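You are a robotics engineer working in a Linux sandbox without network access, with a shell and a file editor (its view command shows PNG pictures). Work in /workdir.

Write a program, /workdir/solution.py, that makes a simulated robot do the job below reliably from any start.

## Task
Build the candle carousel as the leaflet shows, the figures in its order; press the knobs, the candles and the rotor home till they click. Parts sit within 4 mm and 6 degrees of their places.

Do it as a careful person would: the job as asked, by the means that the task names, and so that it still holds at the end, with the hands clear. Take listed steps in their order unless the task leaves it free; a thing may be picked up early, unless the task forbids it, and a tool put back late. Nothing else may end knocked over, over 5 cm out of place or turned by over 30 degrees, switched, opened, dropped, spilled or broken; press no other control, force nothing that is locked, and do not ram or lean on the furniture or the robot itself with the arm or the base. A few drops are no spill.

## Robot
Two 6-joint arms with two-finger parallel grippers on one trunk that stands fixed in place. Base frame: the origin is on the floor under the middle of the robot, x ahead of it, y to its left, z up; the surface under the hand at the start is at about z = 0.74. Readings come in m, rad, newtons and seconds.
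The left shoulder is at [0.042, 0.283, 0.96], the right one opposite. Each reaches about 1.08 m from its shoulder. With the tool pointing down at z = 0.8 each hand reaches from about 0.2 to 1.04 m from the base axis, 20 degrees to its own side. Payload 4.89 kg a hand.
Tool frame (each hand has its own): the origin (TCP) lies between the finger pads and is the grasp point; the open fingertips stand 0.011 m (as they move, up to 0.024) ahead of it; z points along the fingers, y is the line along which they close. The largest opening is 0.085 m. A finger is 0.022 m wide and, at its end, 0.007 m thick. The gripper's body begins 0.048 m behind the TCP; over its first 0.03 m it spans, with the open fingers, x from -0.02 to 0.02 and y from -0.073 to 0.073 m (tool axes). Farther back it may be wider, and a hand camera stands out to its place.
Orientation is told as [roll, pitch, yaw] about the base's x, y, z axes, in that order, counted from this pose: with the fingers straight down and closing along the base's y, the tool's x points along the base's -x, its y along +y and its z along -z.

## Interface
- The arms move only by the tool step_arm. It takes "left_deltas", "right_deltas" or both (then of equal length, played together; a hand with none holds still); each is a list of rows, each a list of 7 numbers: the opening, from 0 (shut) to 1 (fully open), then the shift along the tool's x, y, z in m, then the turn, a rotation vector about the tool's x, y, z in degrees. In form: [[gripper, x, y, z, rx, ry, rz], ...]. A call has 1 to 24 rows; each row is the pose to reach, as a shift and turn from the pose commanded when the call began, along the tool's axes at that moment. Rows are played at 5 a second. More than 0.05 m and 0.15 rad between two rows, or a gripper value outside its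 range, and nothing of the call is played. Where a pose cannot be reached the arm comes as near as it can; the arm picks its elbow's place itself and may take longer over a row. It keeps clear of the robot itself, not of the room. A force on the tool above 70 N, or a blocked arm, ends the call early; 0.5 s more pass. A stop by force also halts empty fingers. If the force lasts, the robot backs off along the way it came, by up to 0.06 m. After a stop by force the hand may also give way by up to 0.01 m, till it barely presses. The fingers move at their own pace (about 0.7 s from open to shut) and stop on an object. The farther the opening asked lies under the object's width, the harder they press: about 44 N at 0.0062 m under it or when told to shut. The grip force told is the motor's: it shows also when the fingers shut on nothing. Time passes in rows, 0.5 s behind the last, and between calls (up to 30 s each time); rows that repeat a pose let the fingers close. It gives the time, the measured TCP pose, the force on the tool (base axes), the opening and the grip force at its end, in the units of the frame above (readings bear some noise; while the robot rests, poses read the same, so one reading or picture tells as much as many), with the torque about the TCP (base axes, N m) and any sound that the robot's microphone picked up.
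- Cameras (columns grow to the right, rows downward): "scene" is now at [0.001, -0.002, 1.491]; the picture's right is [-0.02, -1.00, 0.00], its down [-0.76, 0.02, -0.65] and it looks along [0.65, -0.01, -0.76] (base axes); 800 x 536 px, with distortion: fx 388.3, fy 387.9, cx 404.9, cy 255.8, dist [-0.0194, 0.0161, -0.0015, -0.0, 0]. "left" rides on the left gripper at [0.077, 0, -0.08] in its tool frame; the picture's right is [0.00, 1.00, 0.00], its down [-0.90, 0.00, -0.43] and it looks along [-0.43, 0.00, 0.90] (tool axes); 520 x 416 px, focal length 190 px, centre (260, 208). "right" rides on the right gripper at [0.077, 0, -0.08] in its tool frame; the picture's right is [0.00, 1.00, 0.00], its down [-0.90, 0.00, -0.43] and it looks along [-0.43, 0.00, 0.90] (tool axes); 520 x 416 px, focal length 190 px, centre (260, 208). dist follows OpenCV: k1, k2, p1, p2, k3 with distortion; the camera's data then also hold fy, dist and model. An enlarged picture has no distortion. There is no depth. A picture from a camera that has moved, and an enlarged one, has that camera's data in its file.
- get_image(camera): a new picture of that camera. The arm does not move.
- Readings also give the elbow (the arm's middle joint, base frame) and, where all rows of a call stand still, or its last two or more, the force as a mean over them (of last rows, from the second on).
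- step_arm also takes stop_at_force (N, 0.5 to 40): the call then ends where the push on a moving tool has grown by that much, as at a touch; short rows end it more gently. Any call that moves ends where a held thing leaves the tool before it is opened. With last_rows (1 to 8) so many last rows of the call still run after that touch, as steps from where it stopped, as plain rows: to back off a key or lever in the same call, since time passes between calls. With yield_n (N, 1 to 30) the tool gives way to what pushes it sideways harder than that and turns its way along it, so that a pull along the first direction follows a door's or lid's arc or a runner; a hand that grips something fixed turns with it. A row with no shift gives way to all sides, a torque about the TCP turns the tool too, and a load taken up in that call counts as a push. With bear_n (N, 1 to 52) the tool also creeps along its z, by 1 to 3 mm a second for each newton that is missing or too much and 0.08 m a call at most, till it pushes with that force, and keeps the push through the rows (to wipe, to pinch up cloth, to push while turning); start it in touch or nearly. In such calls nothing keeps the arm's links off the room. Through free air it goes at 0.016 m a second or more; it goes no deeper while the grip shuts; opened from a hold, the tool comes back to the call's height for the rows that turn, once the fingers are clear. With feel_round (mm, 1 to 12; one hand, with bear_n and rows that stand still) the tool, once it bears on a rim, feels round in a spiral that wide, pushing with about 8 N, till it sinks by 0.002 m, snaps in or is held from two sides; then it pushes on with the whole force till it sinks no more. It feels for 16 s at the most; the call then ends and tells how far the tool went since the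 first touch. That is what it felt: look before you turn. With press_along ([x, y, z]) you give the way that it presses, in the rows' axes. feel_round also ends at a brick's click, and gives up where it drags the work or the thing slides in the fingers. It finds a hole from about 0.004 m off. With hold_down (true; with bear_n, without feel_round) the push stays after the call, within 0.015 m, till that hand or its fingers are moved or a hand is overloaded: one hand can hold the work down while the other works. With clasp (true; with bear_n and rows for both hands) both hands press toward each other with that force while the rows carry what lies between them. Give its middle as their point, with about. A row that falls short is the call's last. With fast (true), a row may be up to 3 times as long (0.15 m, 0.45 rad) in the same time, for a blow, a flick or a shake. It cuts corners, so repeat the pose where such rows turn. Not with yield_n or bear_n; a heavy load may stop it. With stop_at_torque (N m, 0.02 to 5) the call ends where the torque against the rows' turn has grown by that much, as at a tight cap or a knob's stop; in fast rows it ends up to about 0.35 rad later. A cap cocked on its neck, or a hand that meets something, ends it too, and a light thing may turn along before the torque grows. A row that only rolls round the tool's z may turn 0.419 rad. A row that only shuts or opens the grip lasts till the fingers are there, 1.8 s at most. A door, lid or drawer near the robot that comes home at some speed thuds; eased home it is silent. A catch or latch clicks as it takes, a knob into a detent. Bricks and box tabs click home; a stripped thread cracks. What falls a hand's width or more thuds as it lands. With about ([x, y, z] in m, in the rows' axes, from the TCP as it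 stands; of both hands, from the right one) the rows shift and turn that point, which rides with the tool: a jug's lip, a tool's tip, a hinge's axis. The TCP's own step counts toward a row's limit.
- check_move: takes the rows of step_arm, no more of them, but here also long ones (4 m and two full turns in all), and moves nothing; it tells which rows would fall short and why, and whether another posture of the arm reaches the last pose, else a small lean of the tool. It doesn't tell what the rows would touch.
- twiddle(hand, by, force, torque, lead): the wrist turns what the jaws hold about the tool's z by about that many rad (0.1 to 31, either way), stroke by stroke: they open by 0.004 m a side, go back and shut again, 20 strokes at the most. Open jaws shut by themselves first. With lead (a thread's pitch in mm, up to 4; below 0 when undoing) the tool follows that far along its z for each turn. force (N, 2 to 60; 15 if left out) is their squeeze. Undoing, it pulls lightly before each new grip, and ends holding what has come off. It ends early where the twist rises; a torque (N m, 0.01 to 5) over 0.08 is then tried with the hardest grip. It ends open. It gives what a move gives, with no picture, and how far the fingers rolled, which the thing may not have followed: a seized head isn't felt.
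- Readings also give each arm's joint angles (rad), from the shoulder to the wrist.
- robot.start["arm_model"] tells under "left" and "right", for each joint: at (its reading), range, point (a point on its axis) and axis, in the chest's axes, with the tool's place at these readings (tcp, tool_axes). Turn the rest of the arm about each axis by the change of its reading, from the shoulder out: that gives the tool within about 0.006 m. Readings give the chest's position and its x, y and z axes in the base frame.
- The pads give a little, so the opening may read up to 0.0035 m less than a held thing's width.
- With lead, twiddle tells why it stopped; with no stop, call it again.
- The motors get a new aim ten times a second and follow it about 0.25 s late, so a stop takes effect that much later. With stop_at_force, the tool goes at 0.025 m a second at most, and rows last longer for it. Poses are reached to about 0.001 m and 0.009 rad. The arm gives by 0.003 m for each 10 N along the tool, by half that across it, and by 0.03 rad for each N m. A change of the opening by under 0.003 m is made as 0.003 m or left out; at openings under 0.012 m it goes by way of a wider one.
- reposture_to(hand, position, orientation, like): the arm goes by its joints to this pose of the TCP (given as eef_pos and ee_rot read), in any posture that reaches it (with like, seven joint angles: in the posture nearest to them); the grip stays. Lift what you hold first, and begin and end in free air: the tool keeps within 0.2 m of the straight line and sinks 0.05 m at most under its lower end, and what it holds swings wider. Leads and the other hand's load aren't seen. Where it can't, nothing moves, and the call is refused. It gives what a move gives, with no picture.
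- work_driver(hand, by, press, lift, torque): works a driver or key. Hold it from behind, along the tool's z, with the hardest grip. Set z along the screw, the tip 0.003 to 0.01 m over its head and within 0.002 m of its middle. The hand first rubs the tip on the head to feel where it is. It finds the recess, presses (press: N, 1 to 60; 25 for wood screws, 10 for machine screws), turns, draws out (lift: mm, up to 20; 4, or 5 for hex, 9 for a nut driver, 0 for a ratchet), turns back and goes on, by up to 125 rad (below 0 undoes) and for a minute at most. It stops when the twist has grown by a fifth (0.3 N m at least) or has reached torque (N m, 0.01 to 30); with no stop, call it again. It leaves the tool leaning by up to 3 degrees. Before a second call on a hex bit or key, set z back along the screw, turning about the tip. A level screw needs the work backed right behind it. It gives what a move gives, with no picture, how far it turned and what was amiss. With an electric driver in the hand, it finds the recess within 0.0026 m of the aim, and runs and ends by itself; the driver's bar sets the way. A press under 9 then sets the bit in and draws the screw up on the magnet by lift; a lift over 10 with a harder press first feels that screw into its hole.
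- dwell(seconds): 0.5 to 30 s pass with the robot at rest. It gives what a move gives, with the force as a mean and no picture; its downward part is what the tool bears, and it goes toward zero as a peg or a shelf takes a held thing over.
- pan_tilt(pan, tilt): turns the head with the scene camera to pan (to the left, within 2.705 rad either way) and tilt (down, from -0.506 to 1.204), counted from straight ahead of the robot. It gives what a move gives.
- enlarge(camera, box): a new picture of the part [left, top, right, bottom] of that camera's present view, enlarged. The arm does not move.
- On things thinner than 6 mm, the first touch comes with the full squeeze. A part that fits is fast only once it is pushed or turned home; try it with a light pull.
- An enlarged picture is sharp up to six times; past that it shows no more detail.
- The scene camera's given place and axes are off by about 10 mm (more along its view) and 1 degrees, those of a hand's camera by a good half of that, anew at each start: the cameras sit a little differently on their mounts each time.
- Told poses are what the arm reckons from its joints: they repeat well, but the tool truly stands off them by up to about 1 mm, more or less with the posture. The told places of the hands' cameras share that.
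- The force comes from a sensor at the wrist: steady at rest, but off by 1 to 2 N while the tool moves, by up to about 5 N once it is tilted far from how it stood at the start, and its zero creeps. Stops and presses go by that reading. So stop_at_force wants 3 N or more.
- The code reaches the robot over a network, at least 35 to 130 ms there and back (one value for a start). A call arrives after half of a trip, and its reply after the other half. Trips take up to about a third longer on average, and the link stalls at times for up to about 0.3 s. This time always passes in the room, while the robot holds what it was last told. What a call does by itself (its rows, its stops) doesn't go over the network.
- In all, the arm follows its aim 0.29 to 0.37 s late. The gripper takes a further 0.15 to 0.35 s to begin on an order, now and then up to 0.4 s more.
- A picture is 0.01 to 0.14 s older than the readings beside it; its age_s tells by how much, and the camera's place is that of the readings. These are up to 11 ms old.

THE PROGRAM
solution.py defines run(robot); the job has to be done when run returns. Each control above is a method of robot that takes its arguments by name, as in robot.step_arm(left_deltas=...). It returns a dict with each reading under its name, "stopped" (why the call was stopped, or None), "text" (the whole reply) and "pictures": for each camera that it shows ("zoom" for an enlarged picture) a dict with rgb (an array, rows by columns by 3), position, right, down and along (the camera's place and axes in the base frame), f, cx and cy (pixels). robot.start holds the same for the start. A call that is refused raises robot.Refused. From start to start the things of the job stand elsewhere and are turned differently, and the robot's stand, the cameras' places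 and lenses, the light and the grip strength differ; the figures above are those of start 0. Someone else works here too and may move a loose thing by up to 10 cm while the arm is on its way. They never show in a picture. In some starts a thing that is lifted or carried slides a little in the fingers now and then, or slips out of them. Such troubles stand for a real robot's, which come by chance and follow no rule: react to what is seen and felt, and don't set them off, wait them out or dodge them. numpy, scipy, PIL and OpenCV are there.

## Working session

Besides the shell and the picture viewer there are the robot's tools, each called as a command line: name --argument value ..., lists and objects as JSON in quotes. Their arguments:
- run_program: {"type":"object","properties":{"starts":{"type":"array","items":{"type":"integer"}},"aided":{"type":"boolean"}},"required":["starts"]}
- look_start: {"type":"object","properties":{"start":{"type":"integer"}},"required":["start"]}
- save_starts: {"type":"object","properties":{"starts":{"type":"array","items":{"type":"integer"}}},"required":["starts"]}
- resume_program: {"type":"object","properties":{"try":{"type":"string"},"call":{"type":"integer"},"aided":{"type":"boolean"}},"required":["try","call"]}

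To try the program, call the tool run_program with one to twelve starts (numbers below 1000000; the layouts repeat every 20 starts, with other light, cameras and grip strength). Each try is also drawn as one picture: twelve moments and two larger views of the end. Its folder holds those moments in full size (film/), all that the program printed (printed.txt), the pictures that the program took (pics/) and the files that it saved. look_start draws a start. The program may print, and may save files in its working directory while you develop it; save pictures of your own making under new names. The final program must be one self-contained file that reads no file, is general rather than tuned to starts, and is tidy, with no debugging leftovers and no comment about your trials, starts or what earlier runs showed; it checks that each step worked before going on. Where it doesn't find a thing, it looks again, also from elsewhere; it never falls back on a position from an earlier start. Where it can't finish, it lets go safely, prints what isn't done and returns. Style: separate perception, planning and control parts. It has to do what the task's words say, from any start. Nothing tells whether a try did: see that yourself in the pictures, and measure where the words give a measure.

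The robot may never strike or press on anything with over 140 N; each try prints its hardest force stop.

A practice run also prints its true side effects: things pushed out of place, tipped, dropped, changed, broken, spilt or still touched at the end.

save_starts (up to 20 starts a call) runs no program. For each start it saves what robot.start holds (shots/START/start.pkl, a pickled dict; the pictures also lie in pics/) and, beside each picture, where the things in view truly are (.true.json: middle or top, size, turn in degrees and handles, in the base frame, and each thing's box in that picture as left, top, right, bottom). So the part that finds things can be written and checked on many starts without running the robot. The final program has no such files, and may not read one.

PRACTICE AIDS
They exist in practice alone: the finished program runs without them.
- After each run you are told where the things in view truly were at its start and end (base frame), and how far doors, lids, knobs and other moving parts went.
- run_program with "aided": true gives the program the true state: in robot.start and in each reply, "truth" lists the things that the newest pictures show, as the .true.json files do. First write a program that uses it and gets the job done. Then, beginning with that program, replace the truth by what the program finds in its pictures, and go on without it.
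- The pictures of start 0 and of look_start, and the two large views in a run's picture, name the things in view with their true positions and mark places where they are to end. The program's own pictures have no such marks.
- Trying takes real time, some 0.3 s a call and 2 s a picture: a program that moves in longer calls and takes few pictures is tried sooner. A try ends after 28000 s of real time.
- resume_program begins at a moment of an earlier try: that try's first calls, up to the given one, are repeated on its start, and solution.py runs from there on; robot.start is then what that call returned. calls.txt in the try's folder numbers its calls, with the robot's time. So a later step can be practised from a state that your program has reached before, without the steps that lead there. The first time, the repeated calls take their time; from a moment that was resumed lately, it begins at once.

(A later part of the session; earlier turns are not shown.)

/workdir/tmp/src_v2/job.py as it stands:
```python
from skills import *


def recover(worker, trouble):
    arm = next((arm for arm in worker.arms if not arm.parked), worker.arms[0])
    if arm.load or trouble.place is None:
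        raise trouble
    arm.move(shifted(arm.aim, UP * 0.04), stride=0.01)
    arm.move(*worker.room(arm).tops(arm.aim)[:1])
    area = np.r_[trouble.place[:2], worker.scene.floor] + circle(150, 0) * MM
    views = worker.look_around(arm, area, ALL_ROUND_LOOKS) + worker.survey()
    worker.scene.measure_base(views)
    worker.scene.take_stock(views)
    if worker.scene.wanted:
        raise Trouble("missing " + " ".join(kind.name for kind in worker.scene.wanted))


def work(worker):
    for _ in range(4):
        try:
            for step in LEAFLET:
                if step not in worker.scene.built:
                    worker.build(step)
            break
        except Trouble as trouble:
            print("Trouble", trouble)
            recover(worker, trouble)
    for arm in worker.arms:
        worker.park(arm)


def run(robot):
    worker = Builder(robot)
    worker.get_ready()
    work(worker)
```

```bash
cd /workdir; ls; wc -l src/*.py; cat mk; cat tmp/over.py
```

```text
build.py
mk
pics
runs
shots
solution.py
src
start0
tmp
   129 src/arm.py
   120 src/fallen.py
    99 src/geometry.py
    95 src/job.py
    59 src/kinematics.py
    31 src/leaflet.py
   166 src/parts.py
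   483 src/planner.py
   336 src/scene.py
   230 src/search.py
   174 src/shapes.py
   394 src/skills.py
   308 src/vision.py
  2624 total
#!/bin/bash
# ./mk [python overrides]: dev build
cd /workdir; echo "$1" > tmp/over.py; python build.py tmp/dev.py tmp/over.py && python -c "import ast;ast.parse(open('solution.py').read())"
DEV['keys']=('Trouble','Error','NOT','END','TOP','WANTED','Not done'); DEV['maxrec']=14; DEV['slip']=0.3
```

```bash
cd /workdir; cat src/job.py; cat tmp/dev.py
```

```text
from skills import *
# ======================================================================================
# The job: the leaflet step by step, with a fresh look at everything whenever a step fails.
# ======================================================================================

TRIES_PER_STEP = 7


class Job(Builder):
    @property
    def working_arm(self):
        return max(self.arms, key=lambda arm: (bool(arm.load), not arm.parked))

    @property
    def open_steps(self):
        return self.scene.open_steps if self.ready else LEAFLET

    def draw_back(self, arm):
        """Takes the hand, with its load, slowly up and out of the work; from the rim of its reach, inward as well."""
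        tops = self.room(arm).tops(arm.aim)
        if not tops:
            arm.feel(at_height(arm.aim, max(SURVEY_HEIGHT - 0.05, arm.aim[2, 3])), 5 * MM, 15)
            middle = make_pose((0.55, 0.25 * arm.kinematics.side, SURVEY_HEIGHT), tool_axes(hand_angles(arm.aim)[0]))
            arm.feel(between(arm.aim, middle, 0.4), 5 * MM, 15)
        elif tops[0][2, 3] > arm.aim[2, 3]:
            arm.feel(tops[0], 5 * MM, 15)

    def inspect(self, arm):
        """Looks at the build from all round and strikes the steps whose parts are not home; gives the views."""
        scene = self.scene
        for _ in range(2):
            views = self.look_around(arm, scene.build_cloud, INSPECTION_LOOKS)
            if scene.measure_base(views):
                scene.review_build(views)
                return views
            scene.find_base(self.look_about(arm, scene.base.middle, 0.22))
        raise Trouble("the base was not found")

    def recover(self, trouble):
        """Takes a fresh look at the build and, unless a part is in hand, at the table."""
        arm, scene = self.working_arm, self.scene
        if isinstance(trouble, Slip):
            scene.lose(trouble.part)
            scene.lose(Thing(trouble.part.kind, arm.taken_from))
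            arm.set_fingers(arm.load_width + RELEASE_PLAY)
        self.draw_back(arm)
        views = self.look_about(arm, trouble.part.middle, 0.15) if trouble.part else []
        views += self.inspect(arm)
        if not arm.load and (scene.wanted or trouble.part):
            for part in scene.take_stock(views + self.survey()):
                scene.confirm(part, self.look_closely(part))
            scene.close_search()

    def look_closely(self, part):
        """Views of a part from all round, by the arm on its side."""
        arm = max(self.arms, key=lambda arm: arm.kinematics.side * part.middle[1])
        return self.look_around(arm, part.cloud, CLOSE_LOOKS)

    def work(self):
        """Builds till an inspection finds all parts home, or till a step has failed too often."""
        failures, trouble = Counter(), None
        while max(failures.values(), default=0) < TRIES_PER_STEP:
            try:
                if not self.ready:
                    self.get_ready()
                elif trouble:
                    self.recover(trouble)
                while self.open_steps:
                    self.build(self.open_steps[0])
                self.inspect(self.working_arm)
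                if not self.open_steps:
                    return
                raise Trouble("not all parts are home")
            except Trouble as newest:
                print(f"Trouble: {newest}.")
                failures[next(iter(self.open_steps), None)] += 1
                trouble = newest

    def finish(self):
        """Sets down what is still in hand, takes both hands clear, and tells what is left to do."""
        for arm in self.arms * 3:
            try:
                if arm.load:
                    self.put_away(arm)
                self.park(arm)
            except Trouble as trouble:
                print(f"Trouble: {trouble}.")
        left = ", ".join(step.kind.name for step in self.open_steps)
        print(f"Not done: {left}." if left else "The carousel is built.")


def run(robot):
    job = Job(robot)
    job.work()
    job.finish()
# ---- development footer (never in the final file)
import pickle, sys, time, traceback, io
np.set_printoptions(precision=1,suppress=True,linewidth=200)
DEV=dict(resume=None,stop=None,verbose=True)
KINDS={k.name:k for k in list(globals().values()) if isinstance(k,Kind)}
class Proxy:
    def __init__(s,robot,n=0): s._r=robot; s.n=n; s.start=robot.start; s.Refused=robot.Refused; s.log=[]; s.last=None; s.pics={}
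    def __getattr__(s,name):
        f=getattr(s._r,name)
        def call(**kw):
            r=f(**kw); s.n+=1; s.last=r
            for p in r.get('pictures',{}).values(): p['n']=s.n; s.pics[s.n]=cv2.imencode('.jpg',p['rgb'][...,::-1],[cv2.IMWRITE_JPEG_QUALITY,98,cv2.IMWRITE_JPEG_SAMPLING_FACTOR,cv2.IMWRITE_JPEG_SAMPLING_FACTOR_444])[1]
            s.log.append((s.n,name,kw,{k:({c:{a:b for a,b in p.items() if a!='rgb'} for c,p in v.items()} if k=='pictures' else v) for k,v in r.items()}))
            if name not in('enlarge','get_image'):
                odd=[l for l in r['text'].split('\n') if not l.startswith(('t:','left_','right_','chest','head pan','left joints','right joints'))]
                odd=[l for l in odd if 'by as much as was asked' not in l and not l.startswith(('hardest press','stops so far'))]
                if odd: say('  !',' | '.join(odd)[:400])
            return r
        return call
PX=[None]; FITS=[]
def say(*a): print('[%d]'%PX[0].n,*a)
class P_(pickle.Pickler):
    def persistent_id(s,o):
        if isinstance(o,Proxy): return 'robot'
        if isinstance(o,Kind): return 'k'+o.name
        if isinstance(o,Step): return 's%d'%LEAFLET.index(o)
        if isinstance(o,type) and globals().get(o.__name__) is o: return 'c'+o.__name__
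class U_(pickle.Unpickler):
    def persistent_load(s,p): return PX[0] if p=='robot' else KINDS[p[1:]] if p[0]=='k' else LEAFLET[int(p[1:])] if p[0]=='s' else globals()[p[1:]]
def dvec(a,b): return np.r_[(b[:3,3]-a[:3,3])*1000,turn_vector(b[:3,:3]@a[:3,:3].T)/DEG]
def eul(T):
    a=Rotation.from_matrix(T[:3,:3]@tool_axes(0)).as_euler('ZXY')/DEG; return '%.0f/%.0f/%.0f'%(a[0],-a[2],a[1])
_vinit=View.__init__
def vinit(s,picture,camera,opening,load=None):
    _vinit(s,picture,camera,opening,load); s.rec=dict(n=picture.get('n'),pic={k:v for k,v in picture.items() if k!='rgb'},opening=opening,load=load and (load.kind.name,load.pose))
View.__init__=vinit
def vrec(v): return dict(v.rec,mount=v.camera.mount,corr=v.camera.correction.copy(),tone=v.camera.table_tone)
_fit=fit
def fit(thing,views,freedom,start=None,slack=1.5*MM,others=()):
    r=_fit(thing,views,freedom,start,slack,others); who=sys._getframe(1).f_code.co_name
    if who=='measure_seated': thing=sys._getframe(1).f_locals['part']
    if len(views)<15 and who!='recalibrate' and sys._getframe(2).f_code.co_name!='<genexpr>':
        FITS.append(dict(n=PX[0].n,who=who,kind=thing.kind.name,prior=thing.pose,start=start,pose=r.pose,q=r.quality,freedom=freedom,slack=slack,views=[vrec(v) for v in views],others=[(o.kind.name,o.pose) for o in others]))
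        if DEV['verbose']: say('  fit#%d'%(len(FITS)-1),who,thing.kind.name,'q%.2f'%r.quality,dvec(thing.pose,r.pose))
    return r
_cal=calibrate
def calibrate(views,base,*a):
    r=_cal(views,base,*a); camera=views[0].camera
    if len(views)<10:
        FITS.append(dict(n=PX[0].n,who='cal',kind='base',prior=base.pose,pose=r.pose,q=r.quality,views=[vrec(v) for v in views],others=[]))
        say('  cal',len(views),'q%.2f'%r.quality,dvec(base.pose,r.pose),dvec(np.eye(4),camera.correction))
    return r
def wrap_method(cls,name,before=None,after=None):
    f=getattr(cls,name)
    def g(s,*a,**k):
        if before: before(s,*a,**k)
        r=f(s,*a,**k)
        if after: after(s,r,*a,**k)
        return r
    setattr(cls,name,g)
def where(s): return (inverse(W[0].scene.base.pose)@s.carried.pose)[:3,3]*1000
wrap_method(Arm,'sink',after=lambda s,r,*a:say('  sink',r,'F',s.force,'part',where(s)))
def after_play(s,r,poses,**o):
    if DEV['verbose'] and s.load and (o.get('stop_at_force')==6 or not r) or sys._getframe(2).f_code.co_name=='press':
        h=vis(s.pose)
        if s.load and W[0].scene: h=(inverse(W[0].scene.base.pose)@s.carried.pose)[:3,3]*1000
        say('  play',len(poses),o.get('stop_at_force',''),r,'F',s.force,'w%.1f'%(s.width*1000),'err',dvec(s.aim,s.pose)[:3],'part',h)
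wrap_method(Arm,'play',after=after_play)
wrap_method(Builder,'plan',after=lambda s,r,part,*a:say(' plan',part.kind.name,r[0].arm.name,'pick',eul(part.pose@r[0].grasp.pick),'place',eul(r[0].goal@r[0].grasp.hold),'cost %.1f'%r[0].cost,'' if r[1] else 'STAGING'))
class Halt(BaseException): pass
def before_build(s,step):
    i=LEAFLET.index(step); say('STEP',i,step.kind.name,'t=%.0f'%PX[0].last['t'] if PX[0].last and 't' in PX[0].last else '')
    with open('state_%d.pkl'%i,'wb') as f: P_(f).dump((PX[0].n,s))
    if DEV['stop']==i: raise Halt
wrap_method(Builder,'build',before=before_build,after=lambda s,r,step:say(' built',step.kind.name,dvec(np.eye(4),inverse(s.scene.seat(step))@s.scene.built[step].pose)[:3],'lean %.1f'%(lean_of(s.scene.built[step].pose)/DEG)))
W=[None]
def after_watch(s,r,arm,step,*a):
    T=s.scene.built[step.host].pose; out=unit(T[:3,:3]@(np.array(step.place)*(1,1,0))); d=(arm.carried.pose-s.scene.seat(step))[:3,3]*1000
    say('  peg tipped %.1f'%(r*1000),'fig out/on/up',np.array([d@out,d@np.cross(T[:3,2],out),d@T[:3,2]-10]),'lean %.1f'%(lean_of(T)/DEG),'z %.1f'%(vis(T)[2]))
wrap_method(Builder,'watch_peg',after=after_watch)
_open=Scene.open_steps.fget
Scene.open_steps=property(lambda s:[x for x in _open(s) if DEV.get('only') is None or LEAFLET.index(x) in DEV['only']])
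def vis(T): return (inverse(W[0].scene.base.pose)@T)[:3,3]*1000
wrap_method(Scene,'is_home',after=lambda s,r,step:say('  home' if r else '  NOT HOME',step.kind.name,dvec(np.eye(4),inverse(s.seat(step))@s.built[step].pose)))
wrap_method(Scene,'undo',before=lambda s,step:say('  UNDO',step.kind.name))
wrap_method(Builder,'press_from_above',after=lambda s,r,step:say('  TOP PRESS',step.kind.name,r.clicked))
NREC=[0]
def before_recover(s,trouble):
    NREC[0]+=1
    with open('state_r%d.pkl'%NREC[0],'wb') as f: P_(f).dump((PX[0].n,s))
    if NREC[0]>DEV.get('maxrec',99): raise Halt
def after_recover(s,r,trouble):
    say(' recovered; loose:','WANTED' if s.scene.wanted and not s.working_arm.load else '',[k.name for k in s.scene.wanted])
    if DEV.get('halt_lost') and s.scene.wanted and not s.working_arm.load: raise Halt
wrap_method(Job,'recover',before=before_recover,after=after_recover)
STOCK=[]
def before_stock(s,views,*a):
    STOCK.append(1)
    with open('stock_%d.pkl'%len(STOCK),'wb') as f: P_(f).dump((PX[0].n,(s,[vrec(v) for v in views])))
wrap_method(Scene,'take_stock',before=before_stock)
def after_confirm(s,r,part,views):
    new=[t for t in s.loose if t.kind is part.kind and np.linalg.norm(t.middle-part.middle)<.02]
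    say('  CONFIRM',part.kind.name,len(views),(part.middle*1000).round(),'lean %.0f q%.2f'%(lean_of(part.pose)/DEG,part.quality),'->',[((t.middle*1000).round().tolist(),round(lean_of(t.pose)/DEG),round(float(t.quality),2)) for t in new])
    with open('confirm_%d.pkl'%PX[0].n,'wb') as f: P_(f).dump((PX[0].n,(s,part,[vrec(v) for v in views])))
wrap_method(Scene,'confirm',after=after_confirm)
wrap_method(Builder,'__init__',after=lambda s,r,*a:W.__setitem__(0,s))
SLIP={}; RNG=[None]; NSLIP=Counter()
def after_grip(s,r,arm,part,grasp):
    k=part.kind.name; SLIP.pop(arm,None)
    if RNG[0].random()<DEV.get('slip',0) and k in DEV.get('slip_kinds',[k]) and NSLIP[k]<DEV.get('slip_max',1)*sum(x.kind is part.kind for x in LEAFLET):
        SLIP[arm]=int(RNG[0].integers(*DEV.get('slip_rows',(3,15)))); NSLIP[k]+=1
wrap_method(Builder,'grip',after=after_grip)
_play=Arm.play
def play(s,poses,**o):
    if s.load and s in SLIP:
        k=SLIP[s]
        if k>=len(poses): SLIP[s]-=len(poses)
        else:
            del SLIP[s]; d=s.deltas(poses[:k+3])
            for row in d[s.name+'_deltas'][k:]: row[0]=min(1,(s.width+.008)/FULL_OPENING)
            s.read(s.robot.step_arm(**d)); s.aim=s.pose; part,s.load=s.carried,None
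            say('  FORCED SLIP',part.kind.name,(part.middle*1000).round())
            raise Slip(f"the {part.kind.name} slipped out of the fingers",part)
    return _play(s,poses,**o)
Arm.play=play
_run=run
def run(robot):
    PX[0]=px=Proxy(robot); t0=time.time(); out=sys.stdout; sys.stdout=buf=io.StringIO()
    RNG[0]=np.random.default_rng(int(robot.start['pictures']['scene']['rgb'].sum())+DEV.get('seed',0))
    try:
        if DEV.get('exp'): DEV['exp'](px)
        elif DEV['resume']:
            d,i=DEV['resume']; px.n,w=U_(open('/workdir/runs/%s/state_%d.pkl'%(d,i),'rb')).load(); W[0]=w
            w.work(); w.finish()
        else: _run(px)
    except Halt: pass
    except Exception:
        print(traceback.format_exc()[-DEV.get('tb',300):]); P_(open('state_err.pkl','wb')).dump((px.n,W[0]))
    if PX[0].last: print('END t=%.0f'%max(e[3].get('t',0) for e in px.log), 'open',[x.kind.name for x in W[0].scene.open_steps] if W[0].scene else None)
    sys.stdout=out; print(''.join(l for l in buf.getvalue().splitlines(True) if any(w in l for w in DEV.get('keys',('!','Trouble','Error','Not done','NOT'))))[-700:]); open('full.txt','w').write(buf.getvalue())
    print('real %.0f s, cpu %.0f, calls %d, pics %d'%(time.time()-t0,time.process_time(),px.n,len(px.pics)))
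    pickle.dump(dict(log=px.log,pics=px.pics,fits=FITS,start={k:v for k,v in px.start.items() if k!='pictures'}),open('log.pkl','wb'))
```

```bash
cd /workdir; ./mk "DEV['keys']=('Trouble','Error','NOT','END','TOP','WANTED','Not done'); DEV['maxrec']=14; DEV['slip']=0.3"; cat src/skills.py
```

```text
2755 lines
from arm import *
# ======================================================================================
# Control, part 2: getting about and looking.
# ======================================================================================

SURVEY_HEIGHT = 1.15
SURVEY_STOPS = ((0.47, 0.36, -20, 0), (0.76, 0.36, 5, 10), (0.80, 0.08, 30, 12), (0.62, 0.15, 75, 0), (0.50, 0.05, 15, 0))
SURVEY_BOXES = ([20, 0, 307, 230], [213, 0, 500, 230])
PARKING_PLACE = np.array([0.38, 0.62, 1.2])

# Ways to look at a spot: the hand's yaw and tilt (degrees), and where the spot is from the camera (m, tool axes).
CALIBRATION_LOOKS = ((-60, 20, (-0.03, 0, 0.2)), (0, 0, (-0.025, 0, 0.17)), (0, 35, (-0.035, 0, 0.24)),
                     (60, 10, (-0.025, 0, 0.17)), (120, 20, (-0.03, 0, 0.2)))
INSPECTION_LOOKS = ((-70, 25, (-0.04, 0, 0.26)), (-10, 40, (-0.04, 0, 0.26)), (50, 35, (-0.04, 0, 0.26)),
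                    (110, 25, (-0.04, 0, 0.26)), (0, -20, (0.04, 0, 0.26)))
CLOSE_LOOKS = ((-90, 20, (-0.04, 0, 0.18)), (0, 20, (-0.04, 0, 0.18)), (90, 20, (-0.04, 0, 0.18)),
               (0, -35, (0.02, 0, 0.18)))
ALL_ROUND_LOOKS = ((0, 30, (-0.04, 0, 0.28)), (0, 0, (-0.04, 0.17, 0.25)), (0, -15, (0.05, 0, 0.27)),
                   (0, 0, (-0.04, -0.17, 0.25)))


class Lookout:
    """Moves the arms through the room, one at a time, and keeps the scene up to date."""

    def __init__(self, robot):
        self.arms = [Arm(robot, "right"), Arm(robot, "left")]
        self.scene, self.ready, self.surveys = None, False, 0

    @property
    def sidestep(self):
        """A shift that differs from one survey to the next, so that each looks from elsewhere."""
        return np.array([0.62, 0.41, 0]) * self.surveys % 1 * (-0.05, 0.05, 0)

    def room(self, arm):
        opening = arm.width if arm.load else arm.opening
        return Room(self.scene.obstacles(), self.scene.floor, arm.kinematics, opening, arm.load, self.scene.headroom)

    def travel(self, arm, goal):
        for other in self.arms:
            if other is not arm:
                self.park(other)
        route = self.room(arm).route(arm.aim, goal)
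        if route is None:
            raise Trouble("there is no clear route")
        arm.parked = False
        arm.move(*route)

    def park(self, arm):
        if not arm.parked:
            place = make_pose(PARKING_PLACE * (1, arm.kinematics.side, 1), tool_axes(0))
            route = self.room(arm).route(arm.aim, place) if self.scene else None
            arm.move(*(route or [at_height(arm.aim, max(SURVEY_HEIGHT, arm.aim[2, 3]))] * 3 + [place]))
            arm.parked = True

    def survey(self):
        """Views that cover the table, from high above it."""
        views, shift = [], self.sidestep
        self.surveys += 1
        for arm, other in (self.arms[::-1], self.arms):
            self.park(other)
            if self.scene:
                self.park(arm)
            arm.opening, arm.parked, side = FULL_OPENING, False, arm.kinematics.side
            arm.move(at_height(arm.aim, max(SURVEY_HEIGHT, arm.aim[2, 3])))
            for x, y, yaw, tilt in SURVEY_STOPS:
                arm.move(make_pose(((x, y, SURVEY_HEIGHT) + shift) * (1, side, 1), tool_axes(side * yaw * DEG, tilt * DEG)))
                views += [arm.view(box) for box in SURVEY_BOXES]
        return views

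    def look_around(self, arm, points, looks):
        """Views of some points from several sides, each from as near as there is room."""
        views, middle = [], (points.min(axis=0) + points.max(axis=0)) / 2
        if not arm.load:
            arm.set_fingers(FULL_OPENING)
        room = self.room(arm)
        for yaw, tilt, sight in looks:
            axes = tool_axes(-arm.kinematics.side * yaw * DEG, tilt * DEG)
            for scale in np.arange(1, 2, 0.15):
                tool = make_pose(middle - axes @ (arm.camera.mount[:3, 3] + scale * np.array(sight)), axes)
                if room.is_roomy(tool) and room.route(arm.aim, tool):
                    self.travel(arm, tool)
                    views.append(arm.look_at(points, 5 * MM))
                    break
        return views

    def look_about(self, arm, place, radius):
        """Wide views of the table around a place."""
        middle = np.r_[place[:2], self.scene.floor] + self.sidestep
        return self.look_around(arm, middle + circle(radius, 0), ALL_ROUND_LOOKS)

    def look_over(self, arm, tool, rise, *sights):
        """Goes to the lookout over a tool pose; gives it, and views of each (points, room) from both its sides."""
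        lookouts = self.room(arm).lookouts(tool, rise)
        if lookouts is None:
            raise Trouble("there is no room to look")
        top, (first, second) = lookouts
        self.travel(arm, first)
        views = [arm.look_at(*sight) for sight in sights]
        arm.move(second)
        return top, views + [arm.look_at(*sight) for sight in sights]

    def get_ready(self):
        """Finds the base and the parts, and the true mounts of both cameras."""
        views = self.survey()
        base = find_base([arm.camera for arm in self.arms], views)
        if base is None:
            raise Trouble("the base was not found")
        self.scene = Scene(base)
        self.scene.take_stock(views)
        for arm in self.arms:
            seen = recalibrate(self.look_around(arm, base.cloud, CALIBRATION_LOOKS), base)
            if seen.quality < 0.7:
                raise Trouble("the close views of the base do not agree")
            self.scene.move(None, seen.pose)
        self.ready = True

    def measure_build(self, steps, views):
        """Measures the base and the parts of these steps; those must be found where they were built in."""
        if self.scene.measure_base(views) is False:
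            raise Trouble("the base is not where it was")
        for step in steps:
            if self.scene.measure_built(step, views) is False:
                raise Trouble(f"the {step.kind.name} is not where it was put")


# ======================================================================================
# Control, part 3: taking parts and putting them in.
# ======================================================================================

TOUCH_FORCE, SEAT_FORCE, GRIP_PRESS_FORCE, TOP_PRESS_FORCE = 4, 6, 30, 50
LIGHT_PUSH, GUIDING_PUSH = 1.4, 6
HOVER, HOPS = 2.5 * MM, 16

# How far outside its peg a figure is aimed, try by try: a peg that is pushed down swings outward, into the hole.
OUTWARD_AIMS = np.array([0.9, 0.9, 1.8, 0.2, 2.6, 1.3]) * MM


def supports_of(step):
    """The steps whose parts show where this step's part has to go."""
    if step.kind is CROSSBAR:
        return [SPINDLE_STEP, *POST_STEPS]
    return [SPINDLE_STEP, TURNTABLE_STEP] if step.host is TURNTABLE_STEP else [step.host] * bool(step.host)


def tool_for(arm, pose, goal, height=0.0):
    """The tool's pose with its load this high over a pose, and turned about its axis to be most like `goal`."""
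    spin = heading((inverse(pose) @ goal)[:3, 0])
    if arm.load.kind is CROSSBAR:
        spin -= wrap(spin, np.pi)
    return pose @ upright(UP * height, spin) @ inverse(arm.load.pose)


class Builder(Lookout):
    def build(self, step):
        """Does one step of the leaflet, or what is left of it, and checks the result."""
        if step not in self.scene.built:
            transfer = self.fetch(step)
            self.put_in(transfer.arm, step, transfer.goal)
            self.check(transfer.arm, step)
        if step.clicks and step not in self.scene.pressed:
            self.check(self.press_from_above(step), step)

    # ---- taking and setting down

    def fetch(self, step):
        """Gets a part for this step into a hand, held so that it can be put in; gives the way to its seat."""
        stagings = 0
        for _ in range(6):
            arm = next((arm for arm in self.arms if arm.load), None)
            if arm:
                transfer = arm.load.kind is step.kind and TransferPlanner([arm], self.scene, arm.carried).to_seat(step)
                if transfer:
                    return transfer
                self.put_away(arm)
            part = next((part for part in self.scene.loose if part.kind is step.kind), None)
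            if part is None:
                raise Trouble(f"no {step.kind.name} was found", next(iter(self.scene.last_seen(step.kind)), None))
            may_stage = stagings < 1 + (lies(part.pose) and not stays_lying(part))
            transfer, to_seat = self.plan(part, step, AWKWARD if may_stage else np.inf)
            if self.take(part, transfer) and not to_seat:
                self.set_down(transfer.arm, transfer.goal)
                stagings += 1
        raise Trouble(f"the {step.kind.name} could not be taken")

    def plan(self, part, step, awkward):
        """Takes a part straight to its seat, or first to an open place if it is awkward to get at."""
        planner = TransferPlanner(self.arms, self.scene, part)
        direct = planner.to_seat(step)
        if direct and direct.cost < awkward:
            return direct, True
        staging = planner.to_open_place()
        if staging and (direct is None or staging.cost < direct.cost - 1):
            return staging, False
        if direct is None:
            raise Trouble(f"there is no way to get at the {part.kind.name}", part)
        return direct, True

    def take(self, part, transfer):
        """Looks at a part from close by and takes it; tells False if it lies too far off for this transfer."""
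        scene, arm, grasp = self.scene, transfer.arm, transfer.grasp
        arm.opening = grasp.opening
        top, views = self.look_over(arm, part.pose @ grasp.pick, LOOK_RISE, (part.cloud, 12 * MM))
        others = scene.near(part.middle, 0.2, part)
        seen = measure_resting(part, views, others)
        if seen.quality < SEEN:
            part.quality = 0
            raise Trouble(f"the {part.kind.name} is not where it was", part)
        moved, part.pose = drift(part.kind, part.pose, seen.pose), seen.pose
        if moved > 4 * MM:
            return False
        pick = part.pose @ grasp.pick
        arm.move(at_height(pick, top[2, 3]))
        if not arm.feel(pick, 5 * MM, TOUCH_FORCE):
            arm.failed_at.append(pick)
            raise Trouble("the fingers met something", part)
        last_view = arm.look_at(part.cloud, 5 * MM)
        if fit(part, [last_view], table_freedom(part, MM), others=others).quality < 0.6 * seen.quality:
            raise Trouble(f"the {part.kind.name} has been moved", part)
        part.pose = fit(part, [*views, last_view], table_freedom(part, MM), others=others).pose
        self.grip(arm, part, grasp)
        arm.feel(shifted(arm.aim, 0.025 * (UP if lies(part.pose) else part.pose[:3, 2])), 5 * MM, 12)
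        return True

    def grip(self, arm, part, grasp):
        arm.set_fingers(0)
        if abs(arm.width - grasp.width) > 3.5 * MM:
            arm.failed_at.append(arm.aim)
            arm.set_fingers(grasp.opening)
            raise Trouble(f"the fingers missed the {part.kind.name}", part)
        self.scene.loose.remove(part)
        arm.load_width = arm.width
        pads = transform(inverse(part.pose) @ arm.pose, UP * 15 * MM)
        held = Thing(part.kind, inverse(arm.pose) @ part.pose)
        arm.load = Thing(part.kind, settled_in_hand(held, UP * np.clip(pads[2], 0, part.kind.height)))
        arm.load = measure_gripped(arm.load, arm.look_at(arm.carried.cloud, 5 * MM, through_load=True))
        arm.taken_from = arm.carried.pose

    def check_load(self, arm):
        """Looks whether the part has slid in the fingers, and allows for it; tells by how much."""
        before = arm.load
        arm.load = measure_held(before, arm.look_at(arm.carried.cloud, 10 * MM, through_load=True))
        return drift(before.kind, before.pose, arm.load.pose)

    def let_go(self, arm, push=0.0):
        """Eases off till the arm gives by `push` at most, opens a little and draws off; gives the part as it was left."""
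        arm.play([at_height(arm.aim, max(arm.aim[2, 3], arm.pose[2, 3] - push))])
        part, arm.load = arm.carried, None
        arm.set_fingers(arm.width + RELEASE_PLAY)
        arm.move(shifted(arm.aim, -0.06 * arm.aim[:3, 2] if part.kind is TURNTABLE else UP * 0.03), stride=0.01)
        return part

    def set_down(self, arm, goal):
        self.travel(arm, shifted(goal @ inverse(arm.load.pose), UP * LOOK_RISE))
        self.check_load(arm)
        tool = goal @ inverse(arm.load.pose)
        arm.move(shifted(tool, UP * 0.03))
        arm.feel(shifted(tool, UP * 4 * MM), 5 * MM, TOUCH_FORCE)
        arm.feel(shifted(tool, -UP * 3 * MM), 1 * MM, TOUCH_FORCE)
        part = self.let_go(arm)
        self.scene.loose.insert(0, part)
        if lies(part.pose) and part.kind is not KNOB:
            self.scene.confirm(part, self.look_around(arm, part.cloud, CLOSE_LOOKS))

    def put_away(self, arm):
        """Sets the load down in an open place, or else where it was taken from."""
        transfer = TransferPlanner([arm], self.scene, arm.carried).to_open_place()
        self.set_down(arm, transfer.goal if transfer else arm.taken_from)

    # ---- putting in

    def put_in(self, arm, step, goal):
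        """Brings the held part over its seat, turned like `goal`, lowers it home and lets it go."""
        scene = self.scene
        gates, _ = gates_of(scene, step)
        top, views = self.look_over(arm, goal @ inverse(arm.load.pose), rise_for(step), (scene.build_cloud, 5 * MM),
                                    (transform(*gates[0])[None], 25 * MM))
        self.measure_build(supports_of(step), views)
        near = tool_for(arm, gates_of(scene, step)[0][0][0], goal, 0.015)
        arm.move(at_height(near, top[2, 3]), near, stride=0.02)
        if self.check_load(arm) > 3 * MM:
            raise Trouble(f"the {step.kind.name} slid in the fingers")
        arm.clicked = False
        if step in FIGURE_STEPS:
            self.watch_peg(arm, step, views)
            self.lower_figure(arm, step, goal)
        else:
            self.lower(arm, step, goal)
        scene.built[step] = self.let_go(arm, 3 * MM * step.clicks)
        if step in FIGURE_STEPS:
            scene.built[step].pose = scene.seat(step)
        if step.clicks and arm.clicked:
            scene.pressed[step] = True

    def lower(self, arm, step, goal):
        """Lowers a part through its gates till it is felt to sit; presses it if it is to click."""
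        (gates, seat), aside = gates_of(self.scene, step), np.zeros(3)
        for number, (gate, point) in enumerate(gates):
            sways = step is TURNTABLE_STEP or step is CROSSBAR_STEP and number == 0
            aside = self.thread(arm, goal, gate, point, aside, LIGHT_PUSH if sways else GUIDING_PUSH)
        seat = shifted(seat, aside)
        if arm.feel(tool_for(arm, seat, goal, 2.5 * MM), 3 * MM, SEAT_FORCE):
            arm.feel(tool_for(arm, seat, goal, -4 * MM), 1 * MM, SEAT_FORCE)
        if step.clicks:
            self.press(arm, GRIP_PRESS_FORCE, 2 * MM)
        if (inverse(seat) @ arm.carried.pose)[2, 3] > min(0.6 * step.depth, 8) * MM:
            arm.failed_at.append(arm.aim)
            raise Trouble(f"the {step.kind.name} does not go down")

    def thread(self, arm, goal, gate, point, expected, push):
        """Feels a point of the part past a tip or a mouth, trying aside if it catches; gives how far aside."""
        search = HoleSearch(expected)
        for _ in range(HOPS):
            aside = search.best_spot()
            above = tool_for(arm, shifted(gate, aside), goal, HOVER)
            if arm.feel(above, 3 * MM, TOUCH_FORCE):
                arm.steady(above, transform(arm.load.pose, point))
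                start, way = arm.aim, -gate[:3, 2] * (HOVER + 3.5 * MM)
                if arm.sink(way, push):
                    return aside + np.cross(unit(way), np.cross((arm.aim - start)[:3, 3], unit(way)))
            search.rule_out(transform(arm.carried.pose, point) - transform(gate, point))
            arm.play([at_height(arm.aim, above[2, 3] + 0.5 * MM)])
            if arm.load.kind is CROSSBAR:
                self.check_load(arm)
        arm.failed_at.append(arm.aim)
        raise Trouble(f"the {arm.load.kind.name} does not go in")

    def lower_figure(self, arm, step, goal):
        """Lowers a figure onto its peg. The turntable gives way to a push too light to be felt, so it is watched."""
        for outward in OUTWARD_AIMS:
            for height in (5 * MM, HOVER):
                seat = self.scene.seat(step)
                seat = shifted(seat, outward * unit(seat[:3, 3] - transform(self.scene.built[step.host].pose, 6 * MM * UP)))
                above = tool_for(arm, seat, goal, PEG.height + height)
                arm.move(above, stride=5 * MM)
                tipped = self.watch_peg(arm, step)
            arm.steady(above, arm.load.pose[:3, 3])
            rest, free, gap = min(tipped, 0.7 * MM), True, np.inf
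            while free and gap > 1.6 * MM:
                free = arm.sink(-seat[:3, 2] * 1.25 * MM, LIGHT_PUSH)
                sunk = rest - self.watch_peg(arm, step)
                gap = (inverse(self.scene.seat(step)) @ arm.carried.pose)[2, 3]
                free &= sunk < (1.5 if gap > PEG.height - 1.2 * MM else 3) * MM
            if gap < 6 * MM:
                return self.ease_down(arm, step, min(gap, 1.6 * MM))
            arm.move(at_height(arm.aim, above[2, 3] + 3 * MM), stride=2 * MM)
            self.watch_peg(arm, step)
        arm.failed_at.append(arm.aim)
        raise Trouble(f"the {step.kind.name} does not go on its peg")

    def ease_down(self, arm, step, gap):
        """Lets the turntable take a figure's weight gently: if it swung over by itself, it might topple."""
        scene, turntable = self.scene, self.scene.built[TURNTABLE_STEP]
        swing = tipping(scene, [each for each in FIGURE_STEPS if each is step or each in scene.built])
        arm.move(swing @ shifted(arm.aim, -turntable.pose[:3, 2] * (gap - 0.5 * MM)), stride=1 * MM)
        scene.move(SPINDLE_STEP, swing @ scene.built[SPINDLE_STEP].pose)
        self.watch_peg(arm, step)

    def watch_peg(self, arm, step, earlier_views=()):
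        tipped = self.scene.measure_peg(step, [*earlier_views, arm.look_at(self.scene.built[step.host].cloud, 5 * MM)])
        if tipped is None:
            raise Trouble("the turntable is not where it was")
        return tipped

    def press(self, arm, force, travel):
        """Pushes straight down, a little harder each time, till it clicks or that force or travel is reached."""
        lowest = arm.pose[2, 3] - travel
        for _ in range(20):
            if arm.clicked or arm.force[2] > force or arm.pose[2, 3] < lowest:
                return
            arm.play(rows_along([arm.aim, shifted(arm.aim, -UP * 1.5 * MM)], 1.01 * MM))

    def press_from_above(self, step):
        """Presses a part home with the shut fingertips; gives the arm that did it."""
        found = TransferPlanner(self.arms, self.scene, self.scene.built[step]).onto_top()
        if found is None:
            raise Trouble(f"there is no room to press the {step.kind.name}")
        arm, tool = found
        arm.opening, arm.clicked = 0.0, False
        self.travel(arm, shifted(tool, UP * 0.02))
        arm.feel(shifted(tool, -UP * 4 * MM), 2 * MM, TOUCH_FORCE)
        self.press(arm, TOP_PRESS_FORCE, 10 * MM)
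        self.scene.pressed[step] = arm.clicked
        arm.move(shifted(tool, UP * 0.015), stride=0.01)
        return arm

    def check(self, arm, step):
        """Looks whether the part of this step is home."""
        scene = self.scene
        _, views = self.look_over(arm, arm.aim, 0.025, (scene.build_cloud, 5 * MM), (scene.built[step].cloud, 10 * MM))
        self.measure_build([each for each in supports_of(step) if each is not BEARING_STEP], views)
        found = scene.measure_built(step, views, proud=True)
        if not (found and scene.is_home(step) or found is not False and scene.pressed.get(step)):
            raise Trouble(f"the {step.kind.name} is not home")
        scene.settle(step)
```

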